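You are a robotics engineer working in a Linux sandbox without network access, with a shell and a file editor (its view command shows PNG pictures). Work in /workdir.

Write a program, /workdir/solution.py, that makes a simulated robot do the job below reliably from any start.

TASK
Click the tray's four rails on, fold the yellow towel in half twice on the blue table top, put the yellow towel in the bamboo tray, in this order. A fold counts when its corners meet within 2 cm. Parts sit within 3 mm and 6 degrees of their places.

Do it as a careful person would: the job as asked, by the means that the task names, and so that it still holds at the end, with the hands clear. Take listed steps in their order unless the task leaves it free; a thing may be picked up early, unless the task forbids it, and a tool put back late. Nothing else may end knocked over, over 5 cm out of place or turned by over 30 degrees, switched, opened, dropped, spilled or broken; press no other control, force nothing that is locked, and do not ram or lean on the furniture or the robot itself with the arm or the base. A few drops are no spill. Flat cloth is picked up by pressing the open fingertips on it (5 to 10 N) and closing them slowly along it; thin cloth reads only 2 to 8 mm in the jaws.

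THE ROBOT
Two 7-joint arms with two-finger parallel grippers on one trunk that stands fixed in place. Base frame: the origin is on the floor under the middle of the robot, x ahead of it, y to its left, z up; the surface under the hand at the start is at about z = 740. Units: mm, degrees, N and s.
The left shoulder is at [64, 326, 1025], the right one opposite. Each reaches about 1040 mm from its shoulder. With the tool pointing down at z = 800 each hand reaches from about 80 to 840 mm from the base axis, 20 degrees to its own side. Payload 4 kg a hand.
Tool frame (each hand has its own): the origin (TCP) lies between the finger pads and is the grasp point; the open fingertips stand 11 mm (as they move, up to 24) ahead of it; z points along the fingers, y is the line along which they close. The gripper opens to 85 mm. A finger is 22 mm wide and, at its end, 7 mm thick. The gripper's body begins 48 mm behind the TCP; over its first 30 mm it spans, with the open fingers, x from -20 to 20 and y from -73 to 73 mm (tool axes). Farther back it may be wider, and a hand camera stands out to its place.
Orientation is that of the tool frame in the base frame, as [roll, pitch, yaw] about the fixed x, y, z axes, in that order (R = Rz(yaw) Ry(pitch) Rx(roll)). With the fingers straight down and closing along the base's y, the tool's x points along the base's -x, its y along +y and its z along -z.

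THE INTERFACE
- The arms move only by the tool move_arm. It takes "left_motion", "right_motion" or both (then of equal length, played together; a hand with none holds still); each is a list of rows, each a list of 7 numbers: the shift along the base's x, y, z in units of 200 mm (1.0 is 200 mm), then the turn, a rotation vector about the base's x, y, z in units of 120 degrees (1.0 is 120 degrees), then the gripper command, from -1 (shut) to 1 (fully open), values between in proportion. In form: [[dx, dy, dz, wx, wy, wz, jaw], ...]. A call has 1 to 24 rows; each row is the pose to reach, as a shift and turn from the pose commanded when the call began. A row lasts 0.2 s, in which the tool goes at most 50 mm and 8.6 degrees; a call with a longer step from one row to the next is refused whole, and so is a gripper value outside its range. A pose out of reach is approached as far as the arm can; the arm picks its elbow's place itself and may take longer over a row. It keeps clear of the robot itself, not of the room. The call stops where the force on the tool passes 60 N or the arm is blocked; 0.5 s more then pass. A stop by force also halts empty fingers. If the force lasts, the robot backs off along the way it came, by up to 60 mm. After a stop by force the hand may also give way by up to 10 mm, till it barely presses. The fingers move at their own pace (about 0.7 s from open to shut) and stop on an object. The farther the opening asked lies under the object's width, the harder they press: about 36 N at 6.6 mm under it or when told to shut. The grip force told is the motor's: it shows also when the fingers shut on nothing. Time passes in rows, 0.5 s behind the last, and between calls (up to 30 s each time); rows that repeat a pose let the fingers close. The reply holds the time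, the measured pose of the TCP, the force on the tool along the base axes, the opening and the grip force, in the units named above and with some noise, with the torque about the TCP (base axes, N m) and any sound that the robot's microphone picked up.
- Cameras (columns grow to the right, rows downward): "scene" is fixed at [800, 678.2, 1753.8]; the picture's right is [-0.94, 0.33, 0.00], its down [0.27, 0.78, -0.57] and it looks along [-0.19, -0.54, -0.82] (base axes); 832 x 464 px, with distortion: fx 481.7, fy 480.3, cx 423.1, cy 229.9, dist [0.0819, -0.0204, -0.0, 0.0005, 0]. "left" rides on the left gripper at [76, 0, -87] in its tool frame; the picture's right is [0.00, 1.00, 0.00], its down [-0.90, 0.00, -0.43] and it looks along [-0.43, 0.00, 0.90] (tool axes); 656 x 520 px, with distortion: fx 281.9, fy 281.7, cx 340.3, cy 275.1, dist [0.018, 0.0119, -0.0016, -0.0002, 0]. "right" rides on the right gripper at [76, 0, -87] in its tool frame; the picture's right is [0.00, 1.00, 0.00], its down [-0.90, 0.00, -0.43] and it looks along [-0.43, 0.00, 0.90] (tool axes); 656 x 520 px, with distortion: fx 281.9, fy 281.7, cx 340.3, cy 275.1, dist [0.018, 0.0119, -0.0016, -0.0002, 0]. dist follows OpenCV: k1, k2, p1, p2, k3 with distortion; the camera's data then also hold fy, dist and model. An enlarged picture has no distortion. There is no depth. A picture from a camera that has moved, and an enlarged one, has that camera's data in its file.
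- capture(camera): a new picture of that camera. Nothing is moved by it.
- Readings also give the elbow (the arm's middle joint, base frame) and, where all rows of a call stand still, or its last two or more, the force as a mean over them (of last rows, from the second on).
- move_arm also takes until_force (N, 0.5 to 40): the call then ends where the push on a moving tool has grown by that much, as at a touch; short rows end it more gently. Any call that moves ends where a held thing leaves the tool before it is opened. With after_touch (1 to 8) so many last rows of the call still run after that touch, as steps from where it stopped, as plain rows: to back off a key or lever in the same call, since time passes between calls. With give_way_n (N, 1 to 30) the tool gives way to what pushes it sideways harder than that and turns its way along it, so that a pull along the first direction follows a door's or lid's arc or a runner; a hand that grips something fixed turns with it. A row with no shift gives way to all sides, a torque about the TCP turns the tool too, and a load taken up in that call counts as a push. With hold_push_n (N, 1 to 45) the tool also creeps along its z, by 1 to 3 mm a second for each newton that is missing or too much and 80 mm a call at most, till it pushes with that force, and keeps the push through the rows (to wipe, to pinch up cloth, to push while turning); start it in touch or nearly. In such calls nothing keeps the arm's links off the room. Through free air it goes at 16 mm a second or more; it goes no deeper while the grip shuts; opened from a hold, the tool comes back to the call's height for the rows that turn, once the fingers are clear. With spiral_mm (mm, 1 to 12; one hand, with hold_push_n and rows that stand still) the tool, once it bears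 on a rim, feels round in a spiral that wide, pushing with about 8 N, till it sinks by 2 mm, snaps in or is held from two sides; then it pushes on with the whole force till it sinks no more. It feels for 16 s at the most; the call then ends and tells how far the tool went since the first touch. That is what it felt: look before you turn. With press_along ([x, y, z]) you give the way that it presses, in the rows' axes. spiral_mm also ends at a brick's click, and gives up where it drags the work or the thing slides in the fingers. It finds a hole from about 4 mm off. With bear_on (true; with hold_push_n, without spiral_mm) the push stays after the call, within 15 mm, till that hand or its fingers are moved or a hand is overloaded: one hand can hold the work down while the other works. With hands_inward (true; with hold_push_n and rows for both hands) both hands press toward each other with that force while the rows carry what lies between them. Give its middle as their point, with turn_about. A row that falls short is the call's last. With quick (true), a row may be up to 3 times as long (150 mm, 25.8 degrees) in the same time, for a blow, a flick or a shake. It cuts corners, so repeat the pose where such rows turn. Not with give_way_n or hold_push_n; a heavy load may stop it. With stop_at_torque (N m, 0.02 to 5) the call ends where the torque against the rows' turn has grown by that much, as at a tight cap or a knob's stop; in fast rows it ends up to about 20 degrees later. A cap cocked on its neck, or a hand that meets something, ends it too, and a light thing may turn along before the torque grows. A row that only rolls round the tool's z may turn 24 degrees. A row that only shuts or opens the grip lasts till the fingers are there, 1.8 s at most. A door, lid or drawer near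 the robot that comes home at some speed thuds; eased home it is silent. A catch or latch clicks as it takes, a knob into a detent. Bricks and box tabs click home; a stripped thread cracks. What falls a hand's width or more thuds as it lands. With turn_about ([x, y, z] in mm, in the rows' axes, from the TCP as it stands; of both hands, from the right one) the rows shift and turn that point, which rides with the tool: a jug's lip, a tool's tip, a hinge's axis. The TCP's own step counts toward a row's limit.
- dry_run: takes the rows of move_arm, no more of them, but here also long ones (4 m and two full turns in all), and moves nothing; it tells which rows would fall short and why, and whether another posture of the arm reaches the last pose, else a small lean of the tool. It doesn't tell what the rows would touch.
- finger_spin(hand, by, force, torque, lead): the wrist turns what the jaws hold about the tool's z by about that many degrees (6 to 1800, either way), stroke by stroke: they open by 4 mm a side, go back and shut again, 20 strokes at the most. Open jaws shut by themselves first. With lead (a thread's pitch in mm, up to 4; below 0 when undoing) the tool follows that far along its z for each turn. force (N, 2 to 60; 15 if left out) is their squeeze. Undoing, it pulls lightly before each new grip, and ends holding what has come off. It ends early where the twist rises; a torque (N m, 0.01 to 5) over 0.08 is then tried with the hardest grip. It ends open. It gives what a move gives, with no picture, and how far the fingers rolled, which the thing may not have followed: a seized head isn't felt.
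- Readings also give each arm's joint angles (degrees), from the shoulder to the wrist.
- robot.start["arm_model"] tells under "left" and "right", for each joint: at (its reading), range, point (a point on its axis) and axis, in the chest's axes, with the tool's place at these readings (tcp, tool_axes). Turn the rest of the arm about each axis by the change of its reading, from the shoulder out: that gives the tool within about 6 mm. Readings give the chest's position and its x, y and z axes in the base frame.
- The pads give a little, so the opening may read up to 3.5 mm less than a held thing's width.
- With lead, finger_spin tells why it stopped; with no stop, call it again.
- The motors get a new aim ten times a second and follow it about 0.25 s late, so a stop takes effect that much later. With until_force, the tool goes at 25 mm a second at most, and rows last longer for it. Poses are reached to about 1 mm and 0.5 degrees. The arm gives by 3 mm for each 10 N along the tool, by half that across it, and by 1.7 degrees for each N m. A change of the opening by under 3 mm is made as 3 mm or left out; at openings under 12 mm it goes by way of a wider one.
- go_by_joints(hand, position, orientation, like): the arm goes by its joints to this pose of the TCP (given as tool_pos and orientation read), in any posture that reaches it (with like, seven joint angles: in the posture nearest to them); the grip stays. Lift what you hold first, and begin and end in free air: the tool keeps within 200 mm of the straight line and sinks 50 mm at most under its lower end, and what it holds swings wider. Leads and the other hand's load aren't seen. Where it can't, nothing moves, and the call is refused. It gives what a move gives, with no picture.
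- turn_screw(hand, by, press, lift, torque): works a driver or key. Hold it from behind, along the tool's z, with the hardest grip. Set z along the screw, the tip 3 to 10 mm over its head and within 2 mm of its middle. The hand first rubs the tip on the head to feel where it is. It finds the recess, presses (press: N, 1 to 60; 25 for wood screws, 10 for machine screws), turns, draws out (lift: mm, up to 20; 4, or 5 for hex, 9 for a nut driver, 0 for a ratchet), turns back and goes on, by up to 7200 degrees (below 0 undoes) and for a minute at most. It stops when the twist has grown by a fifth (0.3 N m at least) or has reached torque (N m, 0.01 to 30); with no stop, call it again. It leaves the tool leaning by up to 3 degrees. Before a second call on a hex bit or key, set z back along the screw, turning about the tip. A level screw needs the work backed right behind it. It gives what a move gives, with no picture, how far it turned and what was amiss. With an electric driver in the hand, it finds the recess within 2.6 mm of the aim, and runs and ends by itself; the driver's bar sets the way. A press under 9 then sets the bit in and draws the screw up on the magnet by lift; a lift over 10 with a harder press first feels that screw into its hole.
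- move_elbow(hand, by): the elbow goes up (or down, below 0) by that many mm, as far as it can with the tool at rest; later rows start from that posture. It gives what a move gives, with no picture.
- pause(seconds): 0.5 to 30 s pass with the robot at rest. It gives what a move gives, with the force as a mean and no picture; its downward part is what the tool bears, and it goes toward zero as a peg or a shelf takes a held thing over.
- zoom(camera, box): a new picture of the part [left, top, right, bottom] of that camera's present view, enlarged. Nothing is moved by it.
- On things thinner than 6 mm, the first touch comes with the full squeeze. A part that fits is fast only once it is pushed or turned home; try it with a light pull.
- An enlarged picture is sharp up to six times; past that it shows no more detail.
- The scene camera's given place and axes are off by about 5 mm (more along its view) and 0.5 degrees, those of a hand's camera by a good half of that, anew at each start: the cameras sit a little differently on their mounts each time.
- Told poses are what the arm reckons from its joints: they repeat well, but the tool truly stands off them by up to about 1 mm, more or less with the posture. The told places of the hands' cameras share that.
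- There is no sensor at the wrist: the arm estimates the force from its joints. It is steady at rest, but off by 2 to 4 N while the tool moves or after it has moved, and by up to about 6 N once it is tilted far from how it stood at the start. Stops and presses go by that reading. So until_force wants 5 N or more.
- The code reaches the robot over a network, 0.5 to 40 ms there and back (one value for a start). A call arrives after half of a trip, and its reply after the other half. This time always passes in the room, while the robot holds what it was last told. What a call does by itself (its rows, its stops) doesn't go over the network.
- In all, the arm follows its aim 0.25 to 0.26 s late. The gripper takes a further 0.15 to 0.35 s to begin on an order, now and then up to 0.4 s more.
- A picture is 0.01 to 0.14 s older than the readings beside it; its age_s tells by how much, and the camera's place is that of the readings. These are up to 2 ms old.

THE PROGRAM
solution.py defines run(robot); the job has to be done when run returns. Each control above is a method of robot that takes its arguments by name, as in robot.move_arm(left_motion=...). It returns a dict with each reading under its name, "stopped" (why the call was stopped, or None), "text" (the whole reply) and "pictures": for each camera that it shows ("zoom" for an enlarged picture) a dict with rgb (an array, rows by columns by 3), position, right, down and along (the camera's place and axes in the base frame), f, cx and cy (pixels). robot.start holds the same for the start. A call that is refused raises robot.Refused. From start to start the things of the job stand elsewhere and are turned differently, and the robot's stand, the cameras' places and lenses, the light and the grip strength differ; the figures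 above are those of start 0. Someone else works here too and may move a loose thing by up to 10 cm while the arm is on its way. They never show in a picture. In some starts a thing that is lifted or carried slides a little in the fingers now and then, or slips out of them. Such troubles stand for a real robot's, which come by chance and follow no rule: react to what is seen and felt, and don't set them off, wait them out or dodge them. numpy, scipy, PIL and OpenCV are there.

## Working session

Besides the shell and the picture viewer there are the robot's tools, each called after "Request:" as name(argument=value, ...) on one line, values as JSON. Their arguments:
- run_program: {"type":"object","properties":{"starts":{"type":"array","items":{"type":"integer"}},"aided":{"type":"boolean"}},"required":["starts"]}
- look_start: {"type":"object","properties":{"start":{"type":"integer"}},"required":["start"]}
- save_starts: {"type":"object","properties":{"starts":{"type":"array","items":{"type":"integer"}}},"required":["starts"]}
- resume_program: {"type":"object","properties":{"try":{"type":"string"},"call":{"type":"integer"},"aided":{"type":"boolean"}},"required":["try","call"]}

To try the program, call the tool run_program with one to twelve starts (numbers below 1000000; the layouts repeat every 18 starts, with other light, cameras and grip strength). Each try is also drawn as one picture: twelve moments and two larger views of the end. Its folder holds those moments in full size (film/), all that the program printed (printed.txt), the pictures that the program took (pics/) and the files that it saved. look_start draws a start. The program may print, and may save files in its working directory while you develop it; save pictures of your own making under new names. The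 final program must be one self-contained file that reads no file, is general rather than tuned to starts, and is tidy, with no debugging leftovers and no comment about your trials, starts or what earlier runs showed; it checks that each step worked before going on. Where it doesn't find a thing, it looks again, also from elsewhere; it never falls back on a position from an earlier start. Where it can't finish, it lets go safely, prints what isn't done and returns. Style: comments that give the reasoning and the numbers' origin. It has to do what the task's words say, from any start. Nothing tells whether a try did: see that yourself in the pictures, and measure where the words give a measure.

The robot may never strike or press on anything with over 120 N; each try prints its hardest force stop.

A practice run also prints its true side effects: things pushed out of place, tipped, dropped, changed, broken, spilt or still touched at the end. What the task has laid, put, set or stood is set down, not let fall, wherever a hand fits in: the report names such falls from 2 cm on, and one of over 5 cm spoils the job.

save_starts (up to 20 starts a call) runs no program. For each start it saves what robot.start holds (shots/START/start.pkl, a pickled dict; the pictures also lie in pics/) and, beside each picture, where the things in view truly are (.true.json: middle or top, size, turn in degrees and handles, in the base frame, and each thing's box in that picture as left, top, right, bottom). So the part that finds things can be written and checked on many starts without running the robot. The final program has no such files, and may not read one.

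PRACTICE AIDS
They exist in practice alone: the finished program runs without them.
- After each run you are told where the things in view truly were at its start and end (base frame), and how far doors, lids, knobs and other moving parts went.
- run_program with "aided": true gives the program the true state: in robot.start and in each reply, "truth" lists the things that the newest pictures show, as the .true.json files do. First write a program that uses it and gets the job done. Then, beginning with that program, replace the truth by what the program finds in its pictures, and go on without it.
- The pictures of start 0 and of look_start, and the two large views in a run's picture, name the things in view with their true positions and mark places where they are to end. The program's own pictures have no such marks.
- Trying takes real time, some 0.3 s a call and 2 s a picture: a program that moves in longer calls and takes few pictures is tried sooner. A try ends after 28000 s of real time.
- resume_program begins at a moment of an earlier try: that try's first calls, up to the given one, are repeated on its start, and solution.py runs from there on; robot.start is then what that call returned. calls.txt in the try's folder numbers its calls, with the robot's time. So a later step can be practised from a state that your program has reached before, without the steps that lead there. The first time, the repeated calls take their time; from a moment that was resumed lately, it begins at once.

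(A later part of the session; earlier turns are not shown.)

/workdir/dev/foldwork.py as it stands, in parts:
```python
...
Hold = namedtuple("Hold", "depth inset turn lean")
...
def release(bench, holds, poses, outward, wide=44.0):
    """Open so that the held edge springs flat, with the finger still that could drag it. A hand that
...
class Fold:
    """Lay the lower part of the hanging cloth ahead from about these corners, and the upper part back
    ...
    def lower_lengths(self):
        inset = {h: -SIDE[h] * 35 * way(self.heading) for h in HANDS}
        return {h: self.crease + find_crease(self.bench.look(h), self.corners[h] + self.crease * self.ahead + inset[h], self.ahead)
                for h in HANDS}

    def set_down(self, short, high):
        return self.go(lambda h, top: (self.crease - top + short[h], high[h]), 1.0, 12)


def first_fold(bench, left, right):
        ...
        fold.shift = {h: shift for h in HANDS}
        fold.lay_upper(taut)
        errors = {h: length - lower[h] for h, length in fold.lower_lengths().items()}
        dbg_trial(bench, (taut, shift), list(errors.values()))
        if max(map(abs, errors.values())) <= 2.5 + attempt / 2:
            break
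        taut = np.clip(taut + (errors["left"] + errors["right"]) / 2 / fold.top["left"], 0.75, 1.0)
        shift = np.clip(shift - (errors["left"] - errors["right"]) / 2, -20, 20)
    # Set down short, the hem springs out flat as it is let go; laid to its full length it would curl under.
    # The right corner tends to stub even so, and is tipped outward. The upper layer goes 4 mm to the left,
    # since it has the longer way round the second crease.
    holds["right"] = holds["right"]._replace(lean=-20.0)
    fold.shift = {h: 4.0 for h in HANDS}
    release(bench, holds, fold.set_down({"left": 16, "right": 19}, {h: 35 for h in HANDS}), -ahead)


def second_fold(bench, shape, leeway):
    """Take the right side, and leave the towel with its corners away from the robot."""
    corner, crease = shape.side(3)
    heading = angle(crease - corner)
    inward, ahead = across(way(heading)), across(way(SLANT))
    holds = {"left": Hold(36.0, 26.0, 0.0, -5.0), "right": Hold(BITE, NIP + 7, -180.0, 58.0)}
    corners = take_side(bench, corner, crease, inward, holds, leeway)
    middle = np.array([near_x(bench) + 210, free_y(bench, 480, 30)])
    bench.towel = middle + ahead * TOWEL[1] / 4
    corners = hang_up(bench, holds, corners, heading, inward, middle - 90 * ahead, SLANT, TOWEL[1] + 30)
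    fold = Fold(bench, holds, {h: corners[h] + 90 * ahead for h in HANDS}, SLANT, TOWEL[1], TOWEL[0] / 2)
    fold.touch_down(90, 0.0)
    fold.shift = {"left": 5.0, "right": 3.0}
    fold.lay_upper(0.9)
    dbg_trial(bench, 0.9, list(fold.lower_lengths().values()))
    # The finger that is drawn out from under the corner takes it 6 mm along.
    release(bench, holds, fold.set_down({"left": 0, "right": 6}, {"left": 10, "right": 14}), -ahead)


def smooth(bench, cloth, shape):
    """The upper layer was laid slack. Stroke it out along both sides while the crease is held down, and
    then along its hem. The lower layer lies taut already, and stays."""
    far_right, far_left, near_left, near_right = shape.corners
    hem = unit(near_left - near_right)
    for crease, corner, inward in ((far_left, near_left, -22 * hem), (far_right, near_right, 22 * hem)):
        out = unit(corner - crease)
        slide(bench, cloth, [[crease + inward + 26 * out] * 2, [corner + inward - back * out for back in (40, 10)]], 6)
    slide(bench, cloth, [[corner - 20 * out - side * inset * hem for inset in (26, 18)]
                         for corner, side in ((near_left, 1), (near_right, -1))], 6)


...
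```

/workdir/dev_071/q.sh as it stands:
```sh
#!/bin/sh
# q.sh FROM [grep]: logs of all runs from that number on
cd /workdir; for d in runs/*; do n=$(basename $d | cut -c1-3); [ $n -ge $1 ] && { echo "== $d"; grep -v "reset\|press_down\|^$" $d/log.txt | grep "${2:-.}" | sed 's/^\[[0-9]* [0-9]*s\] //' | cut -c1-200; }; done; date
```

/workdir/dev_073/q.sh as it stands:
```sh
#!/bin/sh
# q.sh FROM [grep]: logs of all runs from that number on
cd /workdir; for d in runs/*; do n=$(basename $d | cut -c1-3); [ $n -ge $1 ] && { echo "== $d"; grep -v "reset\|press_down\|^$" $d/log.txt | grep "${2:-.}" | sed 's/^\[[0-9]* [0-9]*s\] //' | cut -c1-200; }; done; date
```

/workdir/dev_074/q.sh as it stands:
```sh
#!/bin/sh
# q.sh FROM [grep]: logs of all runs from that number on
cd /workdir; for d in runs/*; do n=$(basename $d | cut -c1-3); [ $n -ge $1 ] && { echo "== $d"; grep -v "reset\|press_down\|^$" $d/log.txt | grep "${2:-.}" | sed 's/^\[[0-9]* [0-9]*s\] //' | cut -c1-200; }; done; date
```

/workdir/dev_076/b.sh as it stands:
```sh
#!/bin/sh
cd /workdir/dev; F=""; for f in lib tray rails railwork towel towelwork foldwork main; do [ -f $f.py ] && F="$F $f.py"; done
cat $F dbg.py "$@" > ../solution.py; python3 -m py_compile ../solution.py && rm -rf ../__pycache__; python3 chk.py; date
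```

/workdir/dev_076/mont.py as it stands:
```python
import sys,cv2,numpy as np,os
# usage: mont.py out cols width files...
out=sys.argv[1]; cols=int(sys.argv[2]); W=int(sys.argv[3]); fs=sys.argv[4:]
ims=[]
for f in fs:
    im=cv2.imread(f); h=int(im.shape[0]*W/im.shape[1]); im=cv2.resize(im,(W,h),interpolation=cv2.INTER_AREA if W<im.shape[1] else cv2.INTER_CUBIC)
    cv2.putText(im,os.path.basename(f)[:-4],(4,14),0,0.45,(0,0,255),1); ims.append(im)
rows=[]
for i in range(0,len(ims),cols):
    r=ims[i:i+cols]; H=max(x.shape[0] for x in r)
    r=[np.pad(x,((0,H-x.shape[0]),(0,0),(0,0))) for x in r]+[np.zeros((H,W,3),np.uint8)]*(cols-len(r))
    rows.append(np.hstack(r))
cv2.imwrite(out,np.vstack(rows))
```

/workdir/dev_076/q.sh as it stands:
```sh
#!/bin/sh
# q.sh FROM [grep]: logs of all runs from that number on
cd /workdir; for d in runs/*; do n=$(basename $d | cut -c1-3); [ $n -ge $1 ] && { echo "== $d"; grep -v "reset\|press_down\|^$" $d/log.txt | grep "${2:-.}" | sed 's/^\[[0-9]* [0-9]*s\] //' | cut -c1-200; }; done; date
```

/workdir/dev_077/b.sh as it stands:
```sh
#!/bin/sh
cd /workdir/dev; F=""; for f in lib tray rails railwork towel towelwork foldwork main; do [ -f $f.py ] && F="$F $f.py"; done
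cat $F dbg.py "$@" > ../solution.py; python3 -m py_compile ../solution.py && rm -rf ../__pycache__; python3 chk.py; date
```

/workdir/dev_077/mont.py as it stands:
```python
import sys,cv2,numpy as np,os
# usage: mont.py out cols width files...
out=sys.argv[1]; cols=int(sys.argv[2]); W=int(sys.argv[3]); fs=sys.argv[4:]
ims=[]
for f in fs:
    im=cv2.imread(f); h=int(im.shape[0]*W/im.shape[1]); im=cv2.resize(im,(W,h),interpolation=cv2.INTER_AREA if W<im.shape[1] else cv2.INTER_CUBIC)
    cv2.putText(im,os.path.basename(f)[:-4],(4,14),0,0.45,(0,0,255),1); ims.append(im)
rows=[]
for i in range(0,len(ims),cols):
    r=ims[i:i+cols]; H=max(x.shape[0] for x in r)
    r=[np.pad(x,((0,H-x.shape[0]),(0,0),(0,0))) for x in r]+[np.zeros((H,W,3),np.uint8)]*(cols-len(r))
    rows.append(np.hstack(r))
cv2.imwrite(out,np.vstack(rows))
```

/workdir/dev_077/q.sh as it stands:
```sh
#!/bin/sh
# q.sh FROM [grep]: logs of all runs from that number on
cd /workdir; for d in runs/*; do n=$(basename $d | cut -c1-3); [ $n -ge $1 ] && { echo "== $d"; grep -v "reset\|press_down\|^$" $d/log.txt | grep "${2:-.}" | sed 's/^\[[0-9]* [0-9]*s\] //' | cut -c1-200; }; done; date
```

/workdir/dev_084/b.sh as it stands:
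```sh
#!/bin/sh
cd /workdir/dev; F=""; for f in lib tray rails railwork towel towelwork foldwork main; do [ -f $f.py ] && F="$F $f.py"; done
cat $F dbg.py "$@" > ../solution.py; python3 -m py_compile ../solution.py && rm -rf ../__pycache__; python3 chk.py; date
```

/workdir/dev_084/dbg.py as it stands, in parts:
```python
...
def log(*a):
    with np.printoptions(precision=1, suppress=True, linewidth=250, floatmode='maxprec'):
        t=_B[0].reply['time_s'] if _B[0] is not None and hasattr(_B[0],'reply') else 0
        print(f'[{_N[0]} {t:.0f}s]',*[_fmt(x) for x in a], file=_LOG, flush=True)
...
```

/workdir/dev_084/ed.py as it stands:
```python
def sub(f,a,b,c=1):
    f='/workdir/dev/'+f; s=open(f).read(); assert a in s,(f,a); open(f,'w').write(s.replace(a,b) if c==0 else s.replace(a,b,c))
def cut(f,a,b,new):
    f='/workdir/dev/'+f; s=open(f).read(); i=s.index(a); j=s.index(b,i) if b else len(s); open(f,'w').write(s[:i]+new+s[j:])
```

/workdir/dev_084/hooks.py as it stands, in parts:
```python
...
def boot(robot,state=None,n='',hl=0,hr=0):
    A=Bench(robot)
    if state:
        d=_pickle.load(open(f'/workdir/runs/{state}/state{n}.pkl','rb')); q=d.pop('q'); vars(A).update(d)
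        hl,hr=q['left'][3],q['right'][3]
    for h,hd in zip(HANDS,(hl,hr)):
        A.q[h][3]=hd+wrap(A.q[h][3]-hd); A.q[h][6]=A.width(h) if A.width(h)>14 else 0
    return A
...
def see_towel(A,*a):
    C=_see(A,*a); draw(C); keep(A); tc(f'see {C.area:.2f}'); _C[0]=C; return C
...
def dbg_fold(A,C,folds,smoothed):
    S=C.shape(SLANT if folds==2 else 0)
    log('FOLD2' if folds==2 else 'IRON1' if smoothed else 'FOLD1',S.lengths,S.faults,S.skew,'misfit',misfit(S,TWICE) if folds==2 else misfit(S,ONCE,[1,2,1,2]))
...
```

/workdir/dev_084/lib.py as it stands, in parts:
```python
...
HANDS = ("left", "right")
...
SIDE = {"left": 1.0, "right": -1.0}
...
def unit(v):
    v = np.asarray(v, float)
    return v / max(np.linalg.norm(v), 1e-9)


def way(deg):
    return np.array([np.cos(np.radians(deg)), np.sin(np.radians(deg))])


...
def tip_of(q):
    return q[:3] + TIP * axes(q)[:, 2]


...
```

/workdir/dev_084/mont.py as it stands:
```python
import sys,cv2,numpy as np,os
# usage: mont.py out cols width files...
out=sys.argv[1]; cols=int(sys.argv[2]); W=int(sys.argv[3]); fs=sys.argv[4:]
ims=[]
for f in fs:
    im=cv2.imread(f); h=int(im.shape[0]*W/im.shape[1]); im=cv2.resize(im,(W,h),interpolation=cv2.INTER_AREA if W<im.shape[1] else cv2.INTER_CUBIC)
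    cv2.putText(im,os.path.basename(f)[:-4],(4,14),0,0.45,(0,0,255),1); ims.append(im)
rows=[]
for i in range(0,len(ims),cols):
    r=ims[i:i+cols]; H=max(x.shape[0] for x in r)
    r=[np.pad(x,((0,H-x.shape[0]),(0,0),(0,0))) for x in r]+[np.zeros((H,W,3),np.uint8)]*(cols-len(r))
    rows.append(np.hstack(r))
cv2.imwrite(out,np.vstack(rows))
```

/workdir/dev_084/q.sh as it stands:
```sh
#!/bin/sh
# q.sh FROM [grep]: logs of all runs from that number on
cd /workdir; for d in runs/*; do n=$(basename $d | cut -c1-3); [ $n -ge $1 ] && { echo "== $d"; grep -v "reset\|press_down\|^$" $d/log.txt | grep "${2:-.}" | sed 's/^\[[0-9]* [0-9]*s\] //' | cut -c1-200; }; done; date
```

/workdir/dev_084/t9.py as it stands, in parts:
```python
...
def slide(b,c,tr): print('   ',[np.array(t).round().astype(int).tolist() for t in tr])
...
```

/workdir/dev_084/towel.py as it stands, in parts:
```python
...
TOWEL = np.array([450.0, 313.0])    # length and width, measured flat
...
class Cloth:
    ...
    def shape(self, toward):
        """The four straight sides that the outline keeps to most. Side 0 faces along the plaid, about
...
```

View /workdir/pics/m.png

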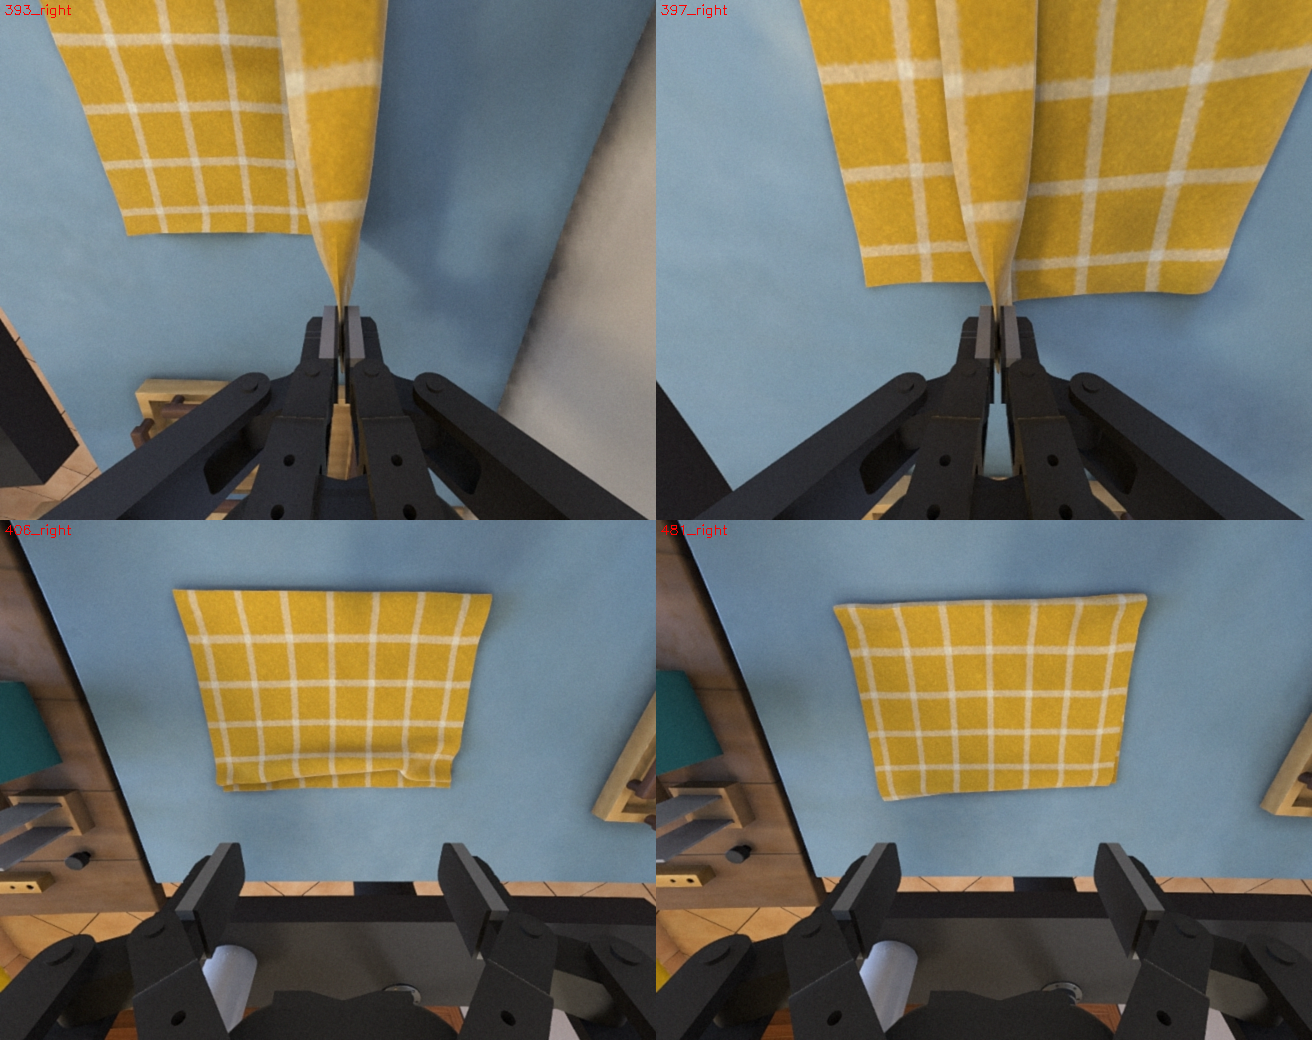

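```bash
cd /workdir/dev; ls ../runs/085_start211/*.pkl | tr '\n' ' '; cat > r4.py <<'E'

def popq():
    L=open('/workdir/dev/queue').read().split('\n'); open('/workdir/dev/queue','w').write('\n'.join(L[1:])); log('VARIANT',L[0]); return eval('dict('+L[0]+')')
def smooth2(bench, cloth, shape, backs, hemstroke):
    far_right, far_left, near_left, near_right = shape.corners
    hem = unit(near_left - near_right)
    for crease, corner, inward in ((far_left, near_left, -22 * hem), (far_right, near_right, 22 * hem)):
        out = unit(corner - crease)
        slide(bench, cloth, [[crease + inward + 26 * out] * 2, [corner + inward - back * out for back in backs]], 6)
    if hemstroke: slide(bench, cloth, [[corner - 20 * out - side * inset * hem for inset in (26, 18)]
                         for corner, side in ((near_left, 1), (near_right, -1))], 6)
def run(robot):
    A=boot(robot,'085_start211',STATE)
    O=dict(sl=16,sr=19,z=35,ll=0,lr=-20,hl=4,hr=4,backs=(23,3),hem=0); O.update(popq())
    try:
        holds={h:Hold(38.,20.,0.,0.) for h in HANDS}; ahead=way(0)
        corners={h:tip_of(A.q[h])[:2]-(222-.73*184)*ahead+(SIDE[h]*20+9.25)*way(90) for h in HANDS}
        fold=Fold(A,holds,corners,90,*TOWEL)
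        holds['right']=holds['right']._replace(lean=O['lr']); holds['left']=holds['left']._replace(lean=O['ll'])
        fold.shift={'left':O['hl'],'right':O['hr']}
        st=fold.set_down({'left':O['sl'],'right':O['sr']},{h:O['z'] for h in HANDS})
        log('leans',st['left'][4:6],st['right'][4:6],'lower',list(fold.lower_lengths().values()))
        release(A,holds,st,-ahead)
        A.towel=(corners['left']+corners['right'])/2+112*ahead
        C=see_towel(A,360); S=C.shape(0); dbg_fold(A,C,1,0)
        if O['backs']:
            smooth2(A,C,S,O['backs'],O['hem'])
            C=see_towel(A,360); dbg_fold(A,C,1,1)
    except Exception as e:
        log('FAILED',_tb.format_exc()[-500:])
E
n=$(ls ../runs/085_start211/state*.pkl | sed 's/.*state//;s/.pkl//' | sort -n | awk '$1<358' | tail -1); echo "STATE=$n" >> r4.py; tail -1 r4.py
printf 'z=35\nll=-35,lr=-35,sl=16,sr=16\nll=-35,lr=-35,sl=12,sr=12,z=30,hl=7,hr=2\n' > queue; ./b.sh hooks.py r4.py
```

```text
../runs/085_start211/state199.pkl ../runs/085_start211/state215.pkl ../runs/085_start211/state227.pkl ../runs/085_start211/state240.pkl ../runs/085_start211/state252.pkl ../runs/085_start211/state267.pkl ../runs/085_start211/state282.pkl ../runs/085_start211/state294.pkl ../runs/085_start211/state306.pkl ../runs/085_start211/state367.pkl ../runs/085_start211/state403.pkl ../runs/085_start211/state439.pkl ../runs/085_start211/state481.pkl ../runs/085_start211/state498.pkl ../runs/085_start211/state526.pkl STATE=306
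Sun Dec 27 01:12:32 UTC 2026
```

Request:
resume_program(try="085_start211", call=358, aided=true)

```text
start 211: the program ran to its end; ended at 498 s after 37 calls; force stops 0; side effects: none; picture: runs/086_start211/film.png
truly, at the start (base frame, mm): bamboo tray middle [532.0, -330.0, 758.0], turned -119.0 degrees; long tray rail middle [451.0, 316.0, 753.0], turned -79.0 degrees; long tray rail middle [489.0, 421.0, 747.0], turned -76.0 degrees; short tray rail middle [467.0, 174.0, 747.0], turned -77.0 degrees; short tray rail middle [358.0, 92.0, 747.0], turned -113.0 degrees; yellow towel middle [519.0, -41.0, 760.0], its own corners [[458.0, 59.0, 741.0], [455.0, -84.0, 741.0], [633.0, -103.0, 741.0], [579.0, 87.0, 741.0]], 22% lying open; blue table top top [570.0, -65.0, 740.0], turned 90.0 degrees; bamboo tray top [532.0, -330.0, 748.0], turned 61.0 degrees; cutlery holder middle [508.0, 510.0, 784.0], turned -90.0 degrees; cutlery divider middle [411.0, 510.0, 795.0], turned -90.0 degrees; cutlery divider middle [375.0, 510.0, 795.0], turned -90.0 degrees
truly, at the end (base frame, mm): bamboo tray middle [530.0, -352.0, 758.0], turned -93.0 degrees; long tray rail middle [535.0, -247.0, 779.0], turned -93.0 degrees; long tray rail middle [525.0, -458.0, 779.0], turned 87.0 degrees; short tray rail middle [387.0, -345.0, 779.0], turned 87.0 degrees; short tray rail middle [673.0, -360.0, 779.0], turned 87.0 degrees; yellow towel middle [530.0, 130.0, 743.0], its own corners [[421.0, -23.0, 741.0], [427.0, -31.0, 742.0], [416.0, 280.0, 741.0], [417.0, 282.0, 742.0]], 50% lying open; blue table top top [570.0, -65.0, 740.0], turned 90.0 degrees; bamboo tray top [530.0, -352.0, 748.0], turned 87.0 degrees; cutlery divider middle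 [411.0, 510.0, 795.0], turned -90.0 degrees; cutlery divider middle [375.0, 510.0, 795.0], turned -90.0 degrees; glass prong middle [397.0, 595.0, 801.0], turned -90.0 degrees; glass prong middle [441.0, 595.0, 801.0], turned -90.0 degrees; cutlery holder middle [508.0, 510.0, 784.0], turned -90.0 degrees; divider packing middle [393.0, 510.0, 752.0], turned -90.0 degrees; glass prong middle [485.0, 595.0, 801.0], turned -90.0 degrees; drain bung middle [313.0, 510.0, 751.0], turned -90.0 degrees
```

```bash
cd /workdir; sh dev/q.sh 86
```

```text
== runs/086_start211
VARIANT z=35
leans [ 0. -0.] [-20.   0.] lower (235.0 177.0)
  open [[430,-19,3],[425,-28,2],[421,284,6],[433,284,4]] (10 312 12 303 303 312) w 44.0 44.0 tips [[451,271,32],[458,-5,39]] top 30
  off [[430,-19,3],[425,-28,2],[421,284,6],[433,284,4]] (10 312 12 303 303 312) w 44.0 44.0 tips [[451,271,111],[458,-5,119]] top 30
see 0.51 [[430,-19,743],[425,-28,742],[421,284,746],[433,284,744]] (10 312 12 303 303 312) 0.49 770
FOLD1 [325.  229.6 317.5 219. ] [3.3 5.8 5.8 3.3] 4.50 misfit 11.1
see 0.51 [[421,-23,741],[427,-31,742],[416,280,741],[417,282,742]] (10 311 2 305 303 313) 0.50 762
IRON1 [324.1 230.8 311.8 217.9] [4.7 4.9 7.9 3.7] 5.15 misfit 13.6
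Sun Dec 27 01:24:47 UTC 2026
```

Request:
resume_program(try="085_start211", call=358, aided=true)

```text
start 211: the program ran to its end; ended at 500 s after 37 calls; force stops 0; side effects: none; picture: runs/087_start211/film.png
truly, at the start (base frame, mm): bamboo tray middle [532.0, -330.0, 758.0], turned -119.0 degrees; long tray rail middle [451.0, 316.0, 753.0], turned -79.0 degrees; long tray rail middle [489.0, 421.0, 747.0], turned -76.0 degrees; short tray rail middle [467.0, 174.0, 747.0], turned -77.0 degrees; short tray rail middle [358.0, 92.0, 747.0], turned -113.0 degrees; yellow towel middle [519.0, -41.0, 760.0], its own corners [[458.0, 59.0, 741.0], [455.0, -84.0, 741.0], [633.0, -103.0, 741.0], [579.0, 87.0, 741.0]], 22% lying open; blue table top top [570.0, -65.0, 740.0], turned 90.0 degrees; bamboo tray top [532.0, -330.0, 748.0], turned 61.0 degrees; cutlery holder middle [508.0, 510.0, 784.0], turned -90.0 degrees; cutlery divider middle [411.0, 510.0, 795.0], turned -90.0 degrees; cutlery divider middle [375.0, 510.0, 795.0], turned -90.0 degrees
truly, at the end (base frame, mm): bamboo tray middle [530.0, -352.0, 758.0], turned -93.0 degrees; long tray rail middle [535.0, -247.0, 779.0], turned -93.0 degrees; long tray rail middle [525.0, -458.0, 779.0], turned 87.0 degrees; short tray rail middle [387.0, -345.0, 779.0], turned 87.0 degrees; short tray rail middle [673.0, -360.0, 779.0], turned 87.0 degrees; yellow towel middle [532.0, 130.0, 743.0], its own corners [[420.0, -23.0, 741.0], [425.0, -29.0, 741.0], [423.0, 284.0, 741.0], [421.0, 285.0, 742.0]], 50% lying open; blue table top top [570.0, -65.0, 740.0], turned 90.0 degrees; bamboo tray top [530.0, -352.0, 748.0], turned 87.0 degrees; cutlery divider middle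 [411.0, 510.0, 795.0], turned -90.0 degrees; cutlery divider middle [375.0, 510.0, 795.0], turned -90.0 degrees; glass prong middle [397.0, 595.0, 801.0], turned -90.0 degrees; glass prong middle [441.0, 595.0, 801.0], turned -90.0 degrees; cutlery holder middle [508.0, 510.0, 784.0], turned -90.0 degrees; divider packing middle [393.0, 510.0, 752.0], turned -90.0 degrees; glass prong middle [485.0, 595.0, 801.0], turned -90.0 degrees; drain bung middle [313.0, 510.0, 751.0], turned -90.0 degrees
```

Request:
resume_program(try="085_start211", call=358, aided=true)

```text
start 211: the program ran to its end; ended at 498 s after 37 calls; force stops 0; side effects: none; picture: runs/088_start211/film.png
truly, at the start (base frame, mm): bamboo tray middle [532.0, -330.0, 758.0], turned -119.0 degrees; long tray rail middle [451.0, 316.0, 753.0], turned -79.0 degrees; long tray rail middle [489.0, 421.0, 747.0], turned -76.0 degrees; short tray rail middle [467.0, 174.0, 747.0], turned -77.0 degrees; short tray rail middle [358.0, 92.0, 747.0], turned -113.0 degrees; yellow towel middle [519.0, -41.0, 760.0], its own corners [[458.0, 59.0, 741.0], [455.0, -84.0, 741.0], [633.0, -103.0, 741.0], [579.0, 87.0, 741.0]], 22% lying open; blue table top top [570.0, -65.0, 740.0], turned 90.0 degrees; bamboo tray top [532.0, -330.0, 748.0], turned 61.0 degrees; cutlery holder middle [508.0, 510.0, 784.0], turned -90.0 degrees; cutlery divider middle [411.0, 510.0, 795.0], turned -90.0 degrees; cutlery divider middle [375.0, 510.0, 795.0], turned -90.0 degrees
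truly, at the end (base frame, mm): bamboo tray middle [530.0, -352.0, 758.0], turned -93.0 degrees; long tray rail middle [535.0, -247.0, 779.0], turned -93.0 degrees; long tray rail middle [525.0, -458.0, 779.0], turned 87.0 degrees; short tray rail middle [387.0, -345.0, 779.0], turned 87.0 degrees; short tray rail middle [673.0, -360.0, 779.0], turned 87.0 degrees; yellow towel middle [531.0, 131.0, 742.0], its own corners [[418.0, -23.0, 741.0], [425.0, -29.0, 742.0], [422.0, 286.0, 741.0], [425.0, 290.0, 742.0]], 50% lying open; blue table top top [570.0, -65.0, 740.0], turned 90.0 degrees; bamboo tray top [530.0, -352.0, 748.0], turned 87.0 degrees; cutlery divider middle [411.0, 510.0, 795.0], turned -90.0 degrees; cutlery divider middle [375.0, 510.0, 795.0], turned -90.0 degrees; glass prong middle [397.0, 595.0, 801.0], turned -90.0 degrees; glass prong middle [441.0, 595.0, 801.0], turned -90.0 degrees; cutlery holder middle [508.0, 510.0, 784.0], turned -90.0 degrees; divider packing middle [393.0, 510.0, 752.0], turned -90.0 degrees; glass prong middle [485.0, 595.0, 801.0], turned -90.0 degrees; drain bung middle [313.0, 510.0, 751.0], turned -90.0 degrees
```

```bash
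cd /workdir; sh dev/q.sh 87 | grep -v off; python3 dev/mont.py pics/m.png 6 300 runs/086_start211/c*.png runs/087_start211/c*.png runs/088_start211/c*.png
```

```text
== runs/087_start211
VARIANT ll=-35,lr=-35,sl=16,sr=16
leans [-35.   0.] [-35.   0.] lower (283.0 283.0)
  open [[426,-22,3],[425,-28,1],[421,284,4],[430,284,4]] (6 312 9 306 306 312) w 44.0 44.0 tips [[453,270,45],[457,-6,45]] top 24
see 0.51 [[426,-22,743],[425,-28,741],[421,284,744],[430,284,744]] (6 312 9 306 306 312) 0.49 764
FOLD1 [324.3 228.2 318.2 219.1] [3.2 5.7 5.7 3.8] 4.60 misfit 9.87
see 0.51 [[420,-23,741],[425,-29,741],[423,284,741],[421,285,742]] (8 313 2 308 307 314) 0.50 759
IRON1 [324.3 232.  313.4 217. ] [2.9 4.3 9.7 3.4] 4.38 misfit 15.9
== runs/088_start211
VARIANT ll=-35,lr=-35,sl=12,sr=12,z=30,hl=7,hr=2
leans [-35.   0.] [-35.   0.] lower (283.0 283.0)
  open [[420,-23,1],[425,-28,2],[420,285,2],[427,290,2]] (7 313 9 313 308 318) w 44.0 44.0 tips [[449,274,39],[453,-7,40]] top 17
see 0.52 [[420,-23,741],[425,-28,742],[420,285,742],[427,290,742]] (7 313 9 313 308 318) 0.50 757
FOLD1 [323.4 230.1 320.4 224.1] [5.  6.7 6.7 3.6] 3.01 misfit 12.2
see 0.52 [[418,-23,741],[425,-29,742],[422,286,741],[425,290,742]] (9 315 5 313 309 319) 0.50 755
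IRON1 [320.6 228.8 320.1 227.2] [3.7 5.  6.1 6.1] 4.61 misfit 9.62
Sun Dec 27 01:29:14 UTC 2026
```

View /workdir/pics/m.png

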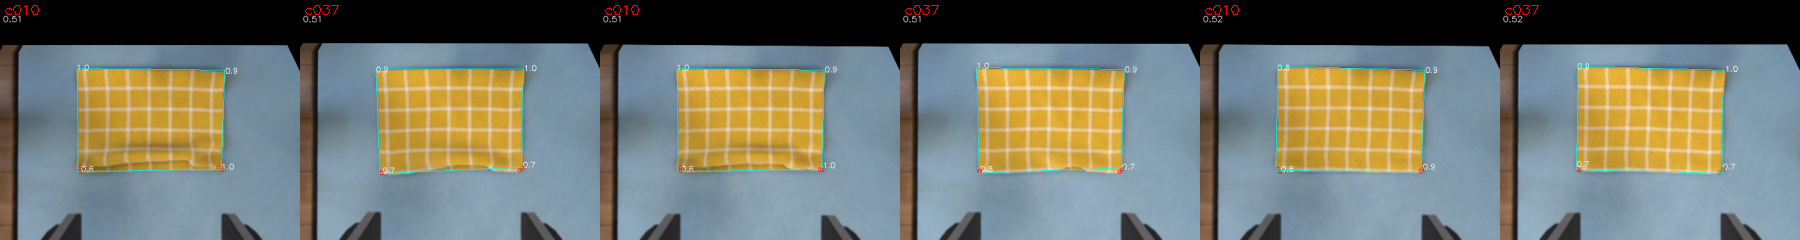

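```bash
cd /workdir/dev; printf 'll=-35,lr=-35,sl=12,sr=15,z=30,hl=7.5,hr=1.5,backs=0\nll=-35,lr=-35,sl=16,sr=19,z=30,hl=7.5,hr=1.5,backs=0\nll=-35,lr=-35,sl=12,sr=15,z=30,hl=4,hr=4,backs=0\n' > queue
```

```text
(no output)
```

Request:
resume_program(try="085_start211", call=358, aided=true)

```text
start 211: the program ran to its end; ended at 466 s after 10 calls; force stops 0; side effects: none; picture: runs/089_start211/film.png
truly, at the start (base frame, mm): bamboo tray middle [532.0, -330.0, 758.0], turned -119.0 degrees; long tray rail middle [451.0, 316.0, 753.0], turned -79.0 degrees; long tray rail middle [489.0, 421.0, 747.0], turned -76.0 degrees; short tray rail middle [467.0, 174.0, 747.0], turned -77.0 degrees; short tray rail middle [358.0, 92.0, 747.0], turned -113.0 degrees; yellow towel middle [519.0, -41.0, 760.0], its own corners [[458.0, 59.0, 741.0], [455.0, -84.0, 741.0], [633.0, -103.0, 741.0], [579.0, 87.0, 741.0]], 22% lying open; blue table top top [570.0, -65.0, 740.0], turned 90.0 degrees; bamboo tray top [532.0, -330.0, 748.0], turned 61.0 degrees; cutlery holder middle [508.0, 510.0, 784.0], turned -90.0 degrees; cutlery divider middle [411.0, 510.0, 795.0], turned -90.0 degrees; cutlery divider middle [375.0, 510.0, 795.0], turned -90.0 degrees
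truly, at the end (base frame, mm): bamboo tray middle [530.0, -352.0, 758.0], turned -93.0 degrees; long tray rail middle [535.0, -247.0, 779.0], turned -93.0 degrees; long tray rail middle [525.0, -458.0, 779.0], turned 87.0 degrees; short tray rail middle [387.0, -345.0, 779.0], turned 87.0 degrees; short tray rail middle [673.0, -360.0, 779.0], turned 87.0 degrees; yellow towel middle [532.0, 132.0, 743.0], its own corners [[423.0, -21.0, 741.0], [425.0, -28.0, 742.0], [420.0, 284.0, 742.0], [430.0, 288.0, 743.0]], 49% lying open; blue table top top [570.0, -65.0, 740.0], turned 90.0 degrees; bamboo tray top [530.0, -352.0, 748.0], turned 87.0 degrees; cutlery divider middle [411.0, 510.0, 795.0], turned -90.0 degrees; cutlery divider middle [375.0, 510.0, 795.0], turned -90.0 degrees; glass prong middle [397.0, 595.0, 801.0], turned -90.0 degrees; glass prong middle [441.0, 595.0, 801.0], turned -90.0 degrees; cutlery holder middle [508.0, 510.0, 784.0], turned -90.0 degrees; divider packing middle [393.0, 510.0, 752.0], turned -90.0 degrees; glass prong middle [485.0, 595.0, 801.0], turned -90.0 degrees; drain bung middle [313.0, 510.0, 751.0], turned -90.0 degrees
```

Request:
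resume_program(try="085_start211", call=358, aided=true)

```text
start 211: the program ran to its end; ended at 466 s after 10 calls; force stops 0; side effects: none; picture: runs/090_start211/film.png
truly, at the start (base frame, mm): bamboo tray middle [532.0, -330.0, 758.0], turned -119.0 degrees; long tray rail middle [451.0, 316.0, 753.0], turned -79.0 degrees; long tray rail middle [489.0, 421.0, 747.0], turned -76.0 degrees; short tray rail middle [467.0, 174.0, 747.0], turned -77.0 degrees; short tray rail middle [358.0, 92.0, 747.0], turned -113.0 degrees; yellow towel middle [519.0, -41.0, 760.0], its own corners [[458.0, 59.0, 741.0], [455.0, -84.0, 741.0], [633.0, -103.0, 741.0], [579.0, 87.0, 741.0]], 22% lying open; blue table top top [570.0, -65.0, 740.0], turned 90.0 degrees; bamboo tray top [532.0, -330.0, 748.0], turned 61.0 degrees; cutlery holder middle [508.0, 510.0, 784.0], turned -90.0 degrees; cutlery divider middle [411.0, 510.0, 795.0], turned -90.0 degrees; cutlery divider middle [375.0, 510.0, 795.0], turned -90.0 degrees
truly, at the end (base frame, mm): bamboo tray middle [530.0, -352.0, 758.0], turned -93.0 degrees; long tray rail middle [535.0, -247.0, 779.0], turned -93.0 degrees; long tray rail middle [525.0, -458.0, 779.0], turned 87.0 degrees; short tray rail middle [387.0, -345.0, 779.0], turned 87.0 degrees; short tray rail middle [673.0, -360.0, 779.0], turned 87.0 degrees; yellow towel middle [532.0, 131.0, 743.0], its own corners [[430.0, -24.0, 743.0], [425.0, -28.0, 742.0], [421.0, 284.0, 743.0], [427.0, 285.0, 743.0]], 49% lying open; blue table top top [570.0, -65.0, 740.0], turned 90.0 degrees; bamboo tray top [530.0, -352.0, 748.0], turned 87.0 degrees; cutlery divider middle [411.0, 510.0, 795.0], turned -90.0 degrees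; cutlery divider middle [375.0, 510.0, 795.0], turned -90.0 degrees; glass prong middle [397.0, 595.0, 801.0], turned -90.0 degrees; glass prong middle [441.0, 595.0, 801.0], turned -90.0 degrees; cutlery holder middle [508.0, 510.0, 784.0], turned -90.0 degrees; divider packing middle [393.0, 510.0, 752.0], turned -90.0 degrees; glass prong middle [485.0, 595.0, 801.0], turned -90.0 degrees; drain bung middle [313.0, 510.0, 751.0], turned -90.0 degrees
```

Request:
resume_program(try="085_start211", call=358, aided=true)

```text
start 211: the program ran to its end; ended at 466 s after 10 calls; force stops 0; side effects: none; picture: runs/091_start211/film.png
truly, at the start (base frame, mm): bamboo tray middle [532.0, -330.0, 758.0], turned -119.0 degrees; long tray rail middle [451.0, 316.0, 753.0], turned -79.0 degrees; long tray rail middle [489.0, 421.0, 747.0], turned -76.0 degrees; short tray rail middle [467.0, 174.0, 747.0], turned -77.0 degrees; short tray rail middle [358.0, 92.0, 747.0], turned -113.0 degrees; yellow towel middle [519.0, -41.0, 760.0], its own corners [[458.0, 59.0, 741.0], [455.0, -84.0, 741.0], [633.0, -103.0, 741.0], [579.0, 87.0, 741.0]], 22% lying open; blue table top top [570.0, -65.0, 740.0], turned 90.0 degrees; bamboo tray top [532.0, -330.0, 748.0], turned 61.0 degrees; cutlery holder middle [508.0, 510.0, 784.0], turned -90.0 degrees; cutlery divider middle [411.0, 510.0, 795.0], turned -90.0 degrees; cutlery divider middle [375.0, 510.0, 795.0], turned -90.0 degrees
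truly, at the end (base frame, mm): bamboo tray middle [530.0, -352.0, 758.0], turned -93.0 degrees; long tray rail middle [535.0, -247.0, 779.0], turned -93.0 degrees; long tray rail middle [525.0, -458.0, 779.0], turned 87.0 degrees; short tray rail middle [387.0, -345.0, 779.0], turned 87.0 degrees; short tray rail middle [673.0, -360.0, 779.0], turned 87.0 degrees; yellow towel middle [532.0, 131.0, 744.0], its own corners [[428.0, -22.0, 743.0], [425.0, -28.0, 741.0], [421.0, 284.0, 746.0], [431.0, 284.0, 744.0]], 49% lying open; blue table top top [570.0, -65.0, 740.0], turned 90.0 degrees; bamboo tray top [530.0, -352.0, 748.0], turned 87.0 degrees; cutlery divider middle [411.0, 510.0, 795.0], turned -90.0 degrees; cutlery divider middle [375.0, 510.0, 795.0], turned -90.0 degrees; glass prong middle [397.0, 595.0, 801.0], turned -90.0 degrees; glass prong middle [441.0, 595.0, 801.0], turned -90.0 degrees; cutlery holder middle [508.0, 510.0, 784.0], turned -90.0 degrees; divider packing middle [393.0, 510.0, 752.0], turned -90.0 degrees; glass prong middle [485.0, 595.0, 801.0], turned -90.0 degrees; drain bung middle [313.0, 510.0, 751.0], turned -90.0 degrees
```

```bash
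cd /workdir; sh dev/q.sh 89 | grep -v "off\|see"; python3 - <<'E'
import cv2,glob,numpy as np
ims=[]
for r in('088','089','090','091'):
    f=sorted(glob.glob(f'/workdir/runs/{r}_start211/pics/*_right.png'))
    f=[x for x in f if '/000_' not in x][1]
    ims.append(cv2.resize(cv2.imread(f)[50:300,150:520],None,fx=1.3,fy=1.3))
cv2.imwrite('/workdir/pics/m.png',np.hstack(ims))
E
```

```text
== runs/089_start211
VARIANT ll=-35,lr=-35,sl=12,sr=15,z=30,hl=7.5,hr=1.5,backs=0
leans [-35.   0.] [-35.   0.] lower (283.0 283.0)
  open [[423,-21,1],[425,-28,2],[420,284,2],[430,288,3]] (7 312 11 309 305 316) w 44.0 44.0 tips [[448,274,40],[457,-9,41]] top 17
FOLD1 [323.3 229.3 320.2 219.4] [4.4 8.2 8.2 4.2] 6.15 misfit 10.6
== runs/090_start211
VARIANT ll=-35,lr=-35,sl=16,sr=19,z=30,hl=7.5,hr=1.5,backs=0
leans [-35.   0.] [-35.   0.] lower (283.0 283.0)
  open [[430,-24,3],[425,-28,2],[421,284,3],[427,285,3]] (6 312 6 309 308 313) w 44.0 44.0 tips [[452,274,40],[460,-8,41]] top 20
FOLD1 [325.5 230.7 318.2 218.6] [3.  6.2 6.2 3.6] 2.58 misfit 13.4
== runs/091_start211
VARIANT ll=-35,lr=-35,sl=12,sr=15,z=30,hl=4,hr=4,backs=0
leans [-35.   0.] [-35.   0.] lower (283.0 283.0)
  open [[428,-22,3],[425,-28,1],[421,284,6],[431,284,4]] (7 312 10 306 306 312) w 44.0 44.0 tips [[449,270,39],[456,-6,41]] top 26
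FOLD1 [325.6 228.3 316.4 219.4] [3.7 4.6 4.1 4. ] 1.91 misfit 9.19
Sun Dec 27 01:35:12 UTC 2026
```

View /workdir/pics/m.png

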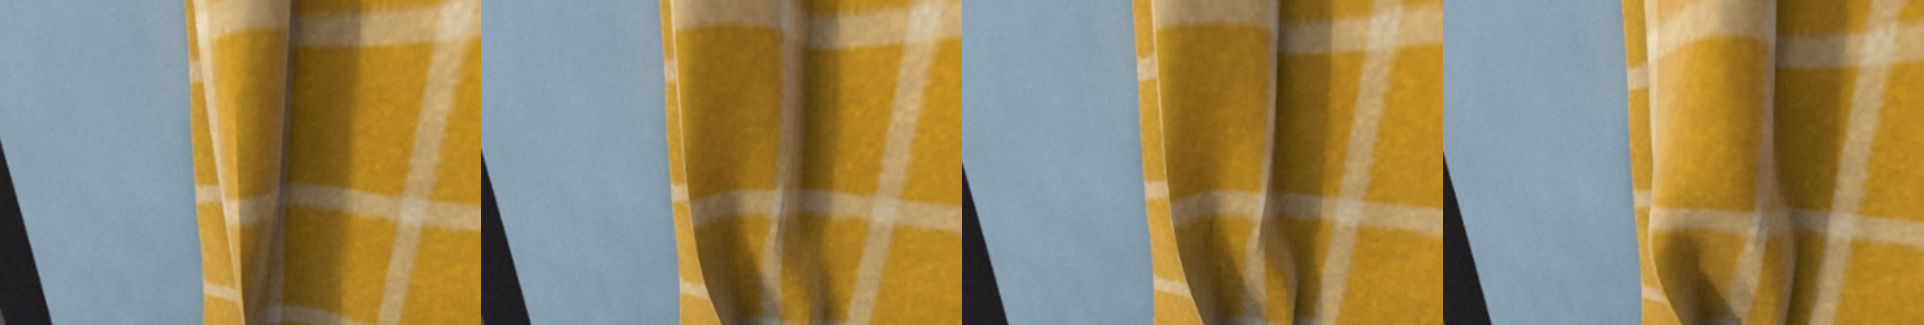

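```bash
cd /workdir/dev; cp -r ../dev ../dev_085 2>/dev/null; python3 - <<'E'
exec(open('/workdir/dev/ed.py').read())
cut('foldwork.py','    # Set down short, the hem springs out flat','\n\ndef second_fold','''    # Set down short and tipped outward, the hem springs out flat as it is let go; laid to its full length it
    # would curl under. The hands part by 6 mm, lest its middle sag and stub on the lower layer. The upper
    # layer goes 4.5 mm to the left, since it has the longer way round the second crease.
    holds.update({h: holds[h]._replace(lean=-35.0) for h in HANDS})
    fold.shift = {h: 4.5 + 3 * SIDE[h] for h in HANDS}
    release(bench, holds, fold.set_down({"left": 12, "right": 14}, {h: 31 for h in HANDS}), -ahead)
''')
sub('foldwork.py','''        slide(bench, cloth, [[crease + inward + 26 * out] * 2, [corner + inward - back * out for back in (40, 10)]], 6)
''','''        # The slack stands in an arch behind the hem. Pressed from behind, that would roll over it.
        slide(bench, cloth, [[crease + inward + 26 * out] * 2, [corner + inward - back * out for back in (24, 4)]], 6)
''')
E
grep -n -A8 "Set down short" foldwork.py
cat > head.py <<'E'
"""Click the tray's four rails on, fold the towel in half twice, and lay it in the tray.

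All things are found with the two hand cameras, which are first calibrated on the tray's outline.

Rails: the right hand presses each one onto its pins until it clicks. One that lies on its side
or its back is turned upright by passing it from the left hand to the right.
Towel: fingertips draw the heap out flat. For each fold it is hung up by an edge and laid down in
two layers, with the cameras on its corners and its crease. Last it is drawn in over a rail.

Lengths are in mm, angles in degrees, forces in N. Sizes of things were measured in pictures."""
E
cat > f.sh <<'E'
#!/bin/sh
cd /workdir/dev; cat head.py lib.py tray.py rails.py railwork.py towel.py towelwork.py foldwork.py main.py | grep -v "dbg_" > ../solution.py
python3 -m py_compile ../solution.py && rm -rf ../__pycache__; python3 chk.py; wc -l ../solution.py; grep -n "open(\|pickle\|truth\|log(" ../solution.py; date
E
chmod +x f.sh; ./f.sh; python3 -m pyflakes ../solution.py 2>/dev/null; awk 'length>125' ../solution.py | wc -l
```

```text
266:    # Set down short and tipped outward, the hem springs out flat as it is let go; laid to its full length it
267-    # would curl under. The hands part by 6 mm, lest its middle sag and stub on the lower layer. The upper
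268-    # layer goes 4.5 mm to the left, since it has the longer way round the second crease.
269-    holds.update({h: holds[h]._replace(lean=-35.0) for h in HANDS})
270-    fold.shift = {h: 4.5 + 3 * SIDE[h] for h in HANDS}
271-    release(bench, holds, fold.set_down({"left": 12, "right": 14}, {h: 31 for h in HANDS}), -ahead)
272-
273-
274-def second_fold(bench, shape, leeway):
1763 ../solution.py
187:    red is log(R/G) and yellow is log(G/B), each less the top's own value, so that neither shade nor
201:        self.log = np.log(cv2.GaussianBlur(rgb, (0, 0), 0.6) + 12.0)
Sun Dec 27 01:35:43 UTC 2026
2
```

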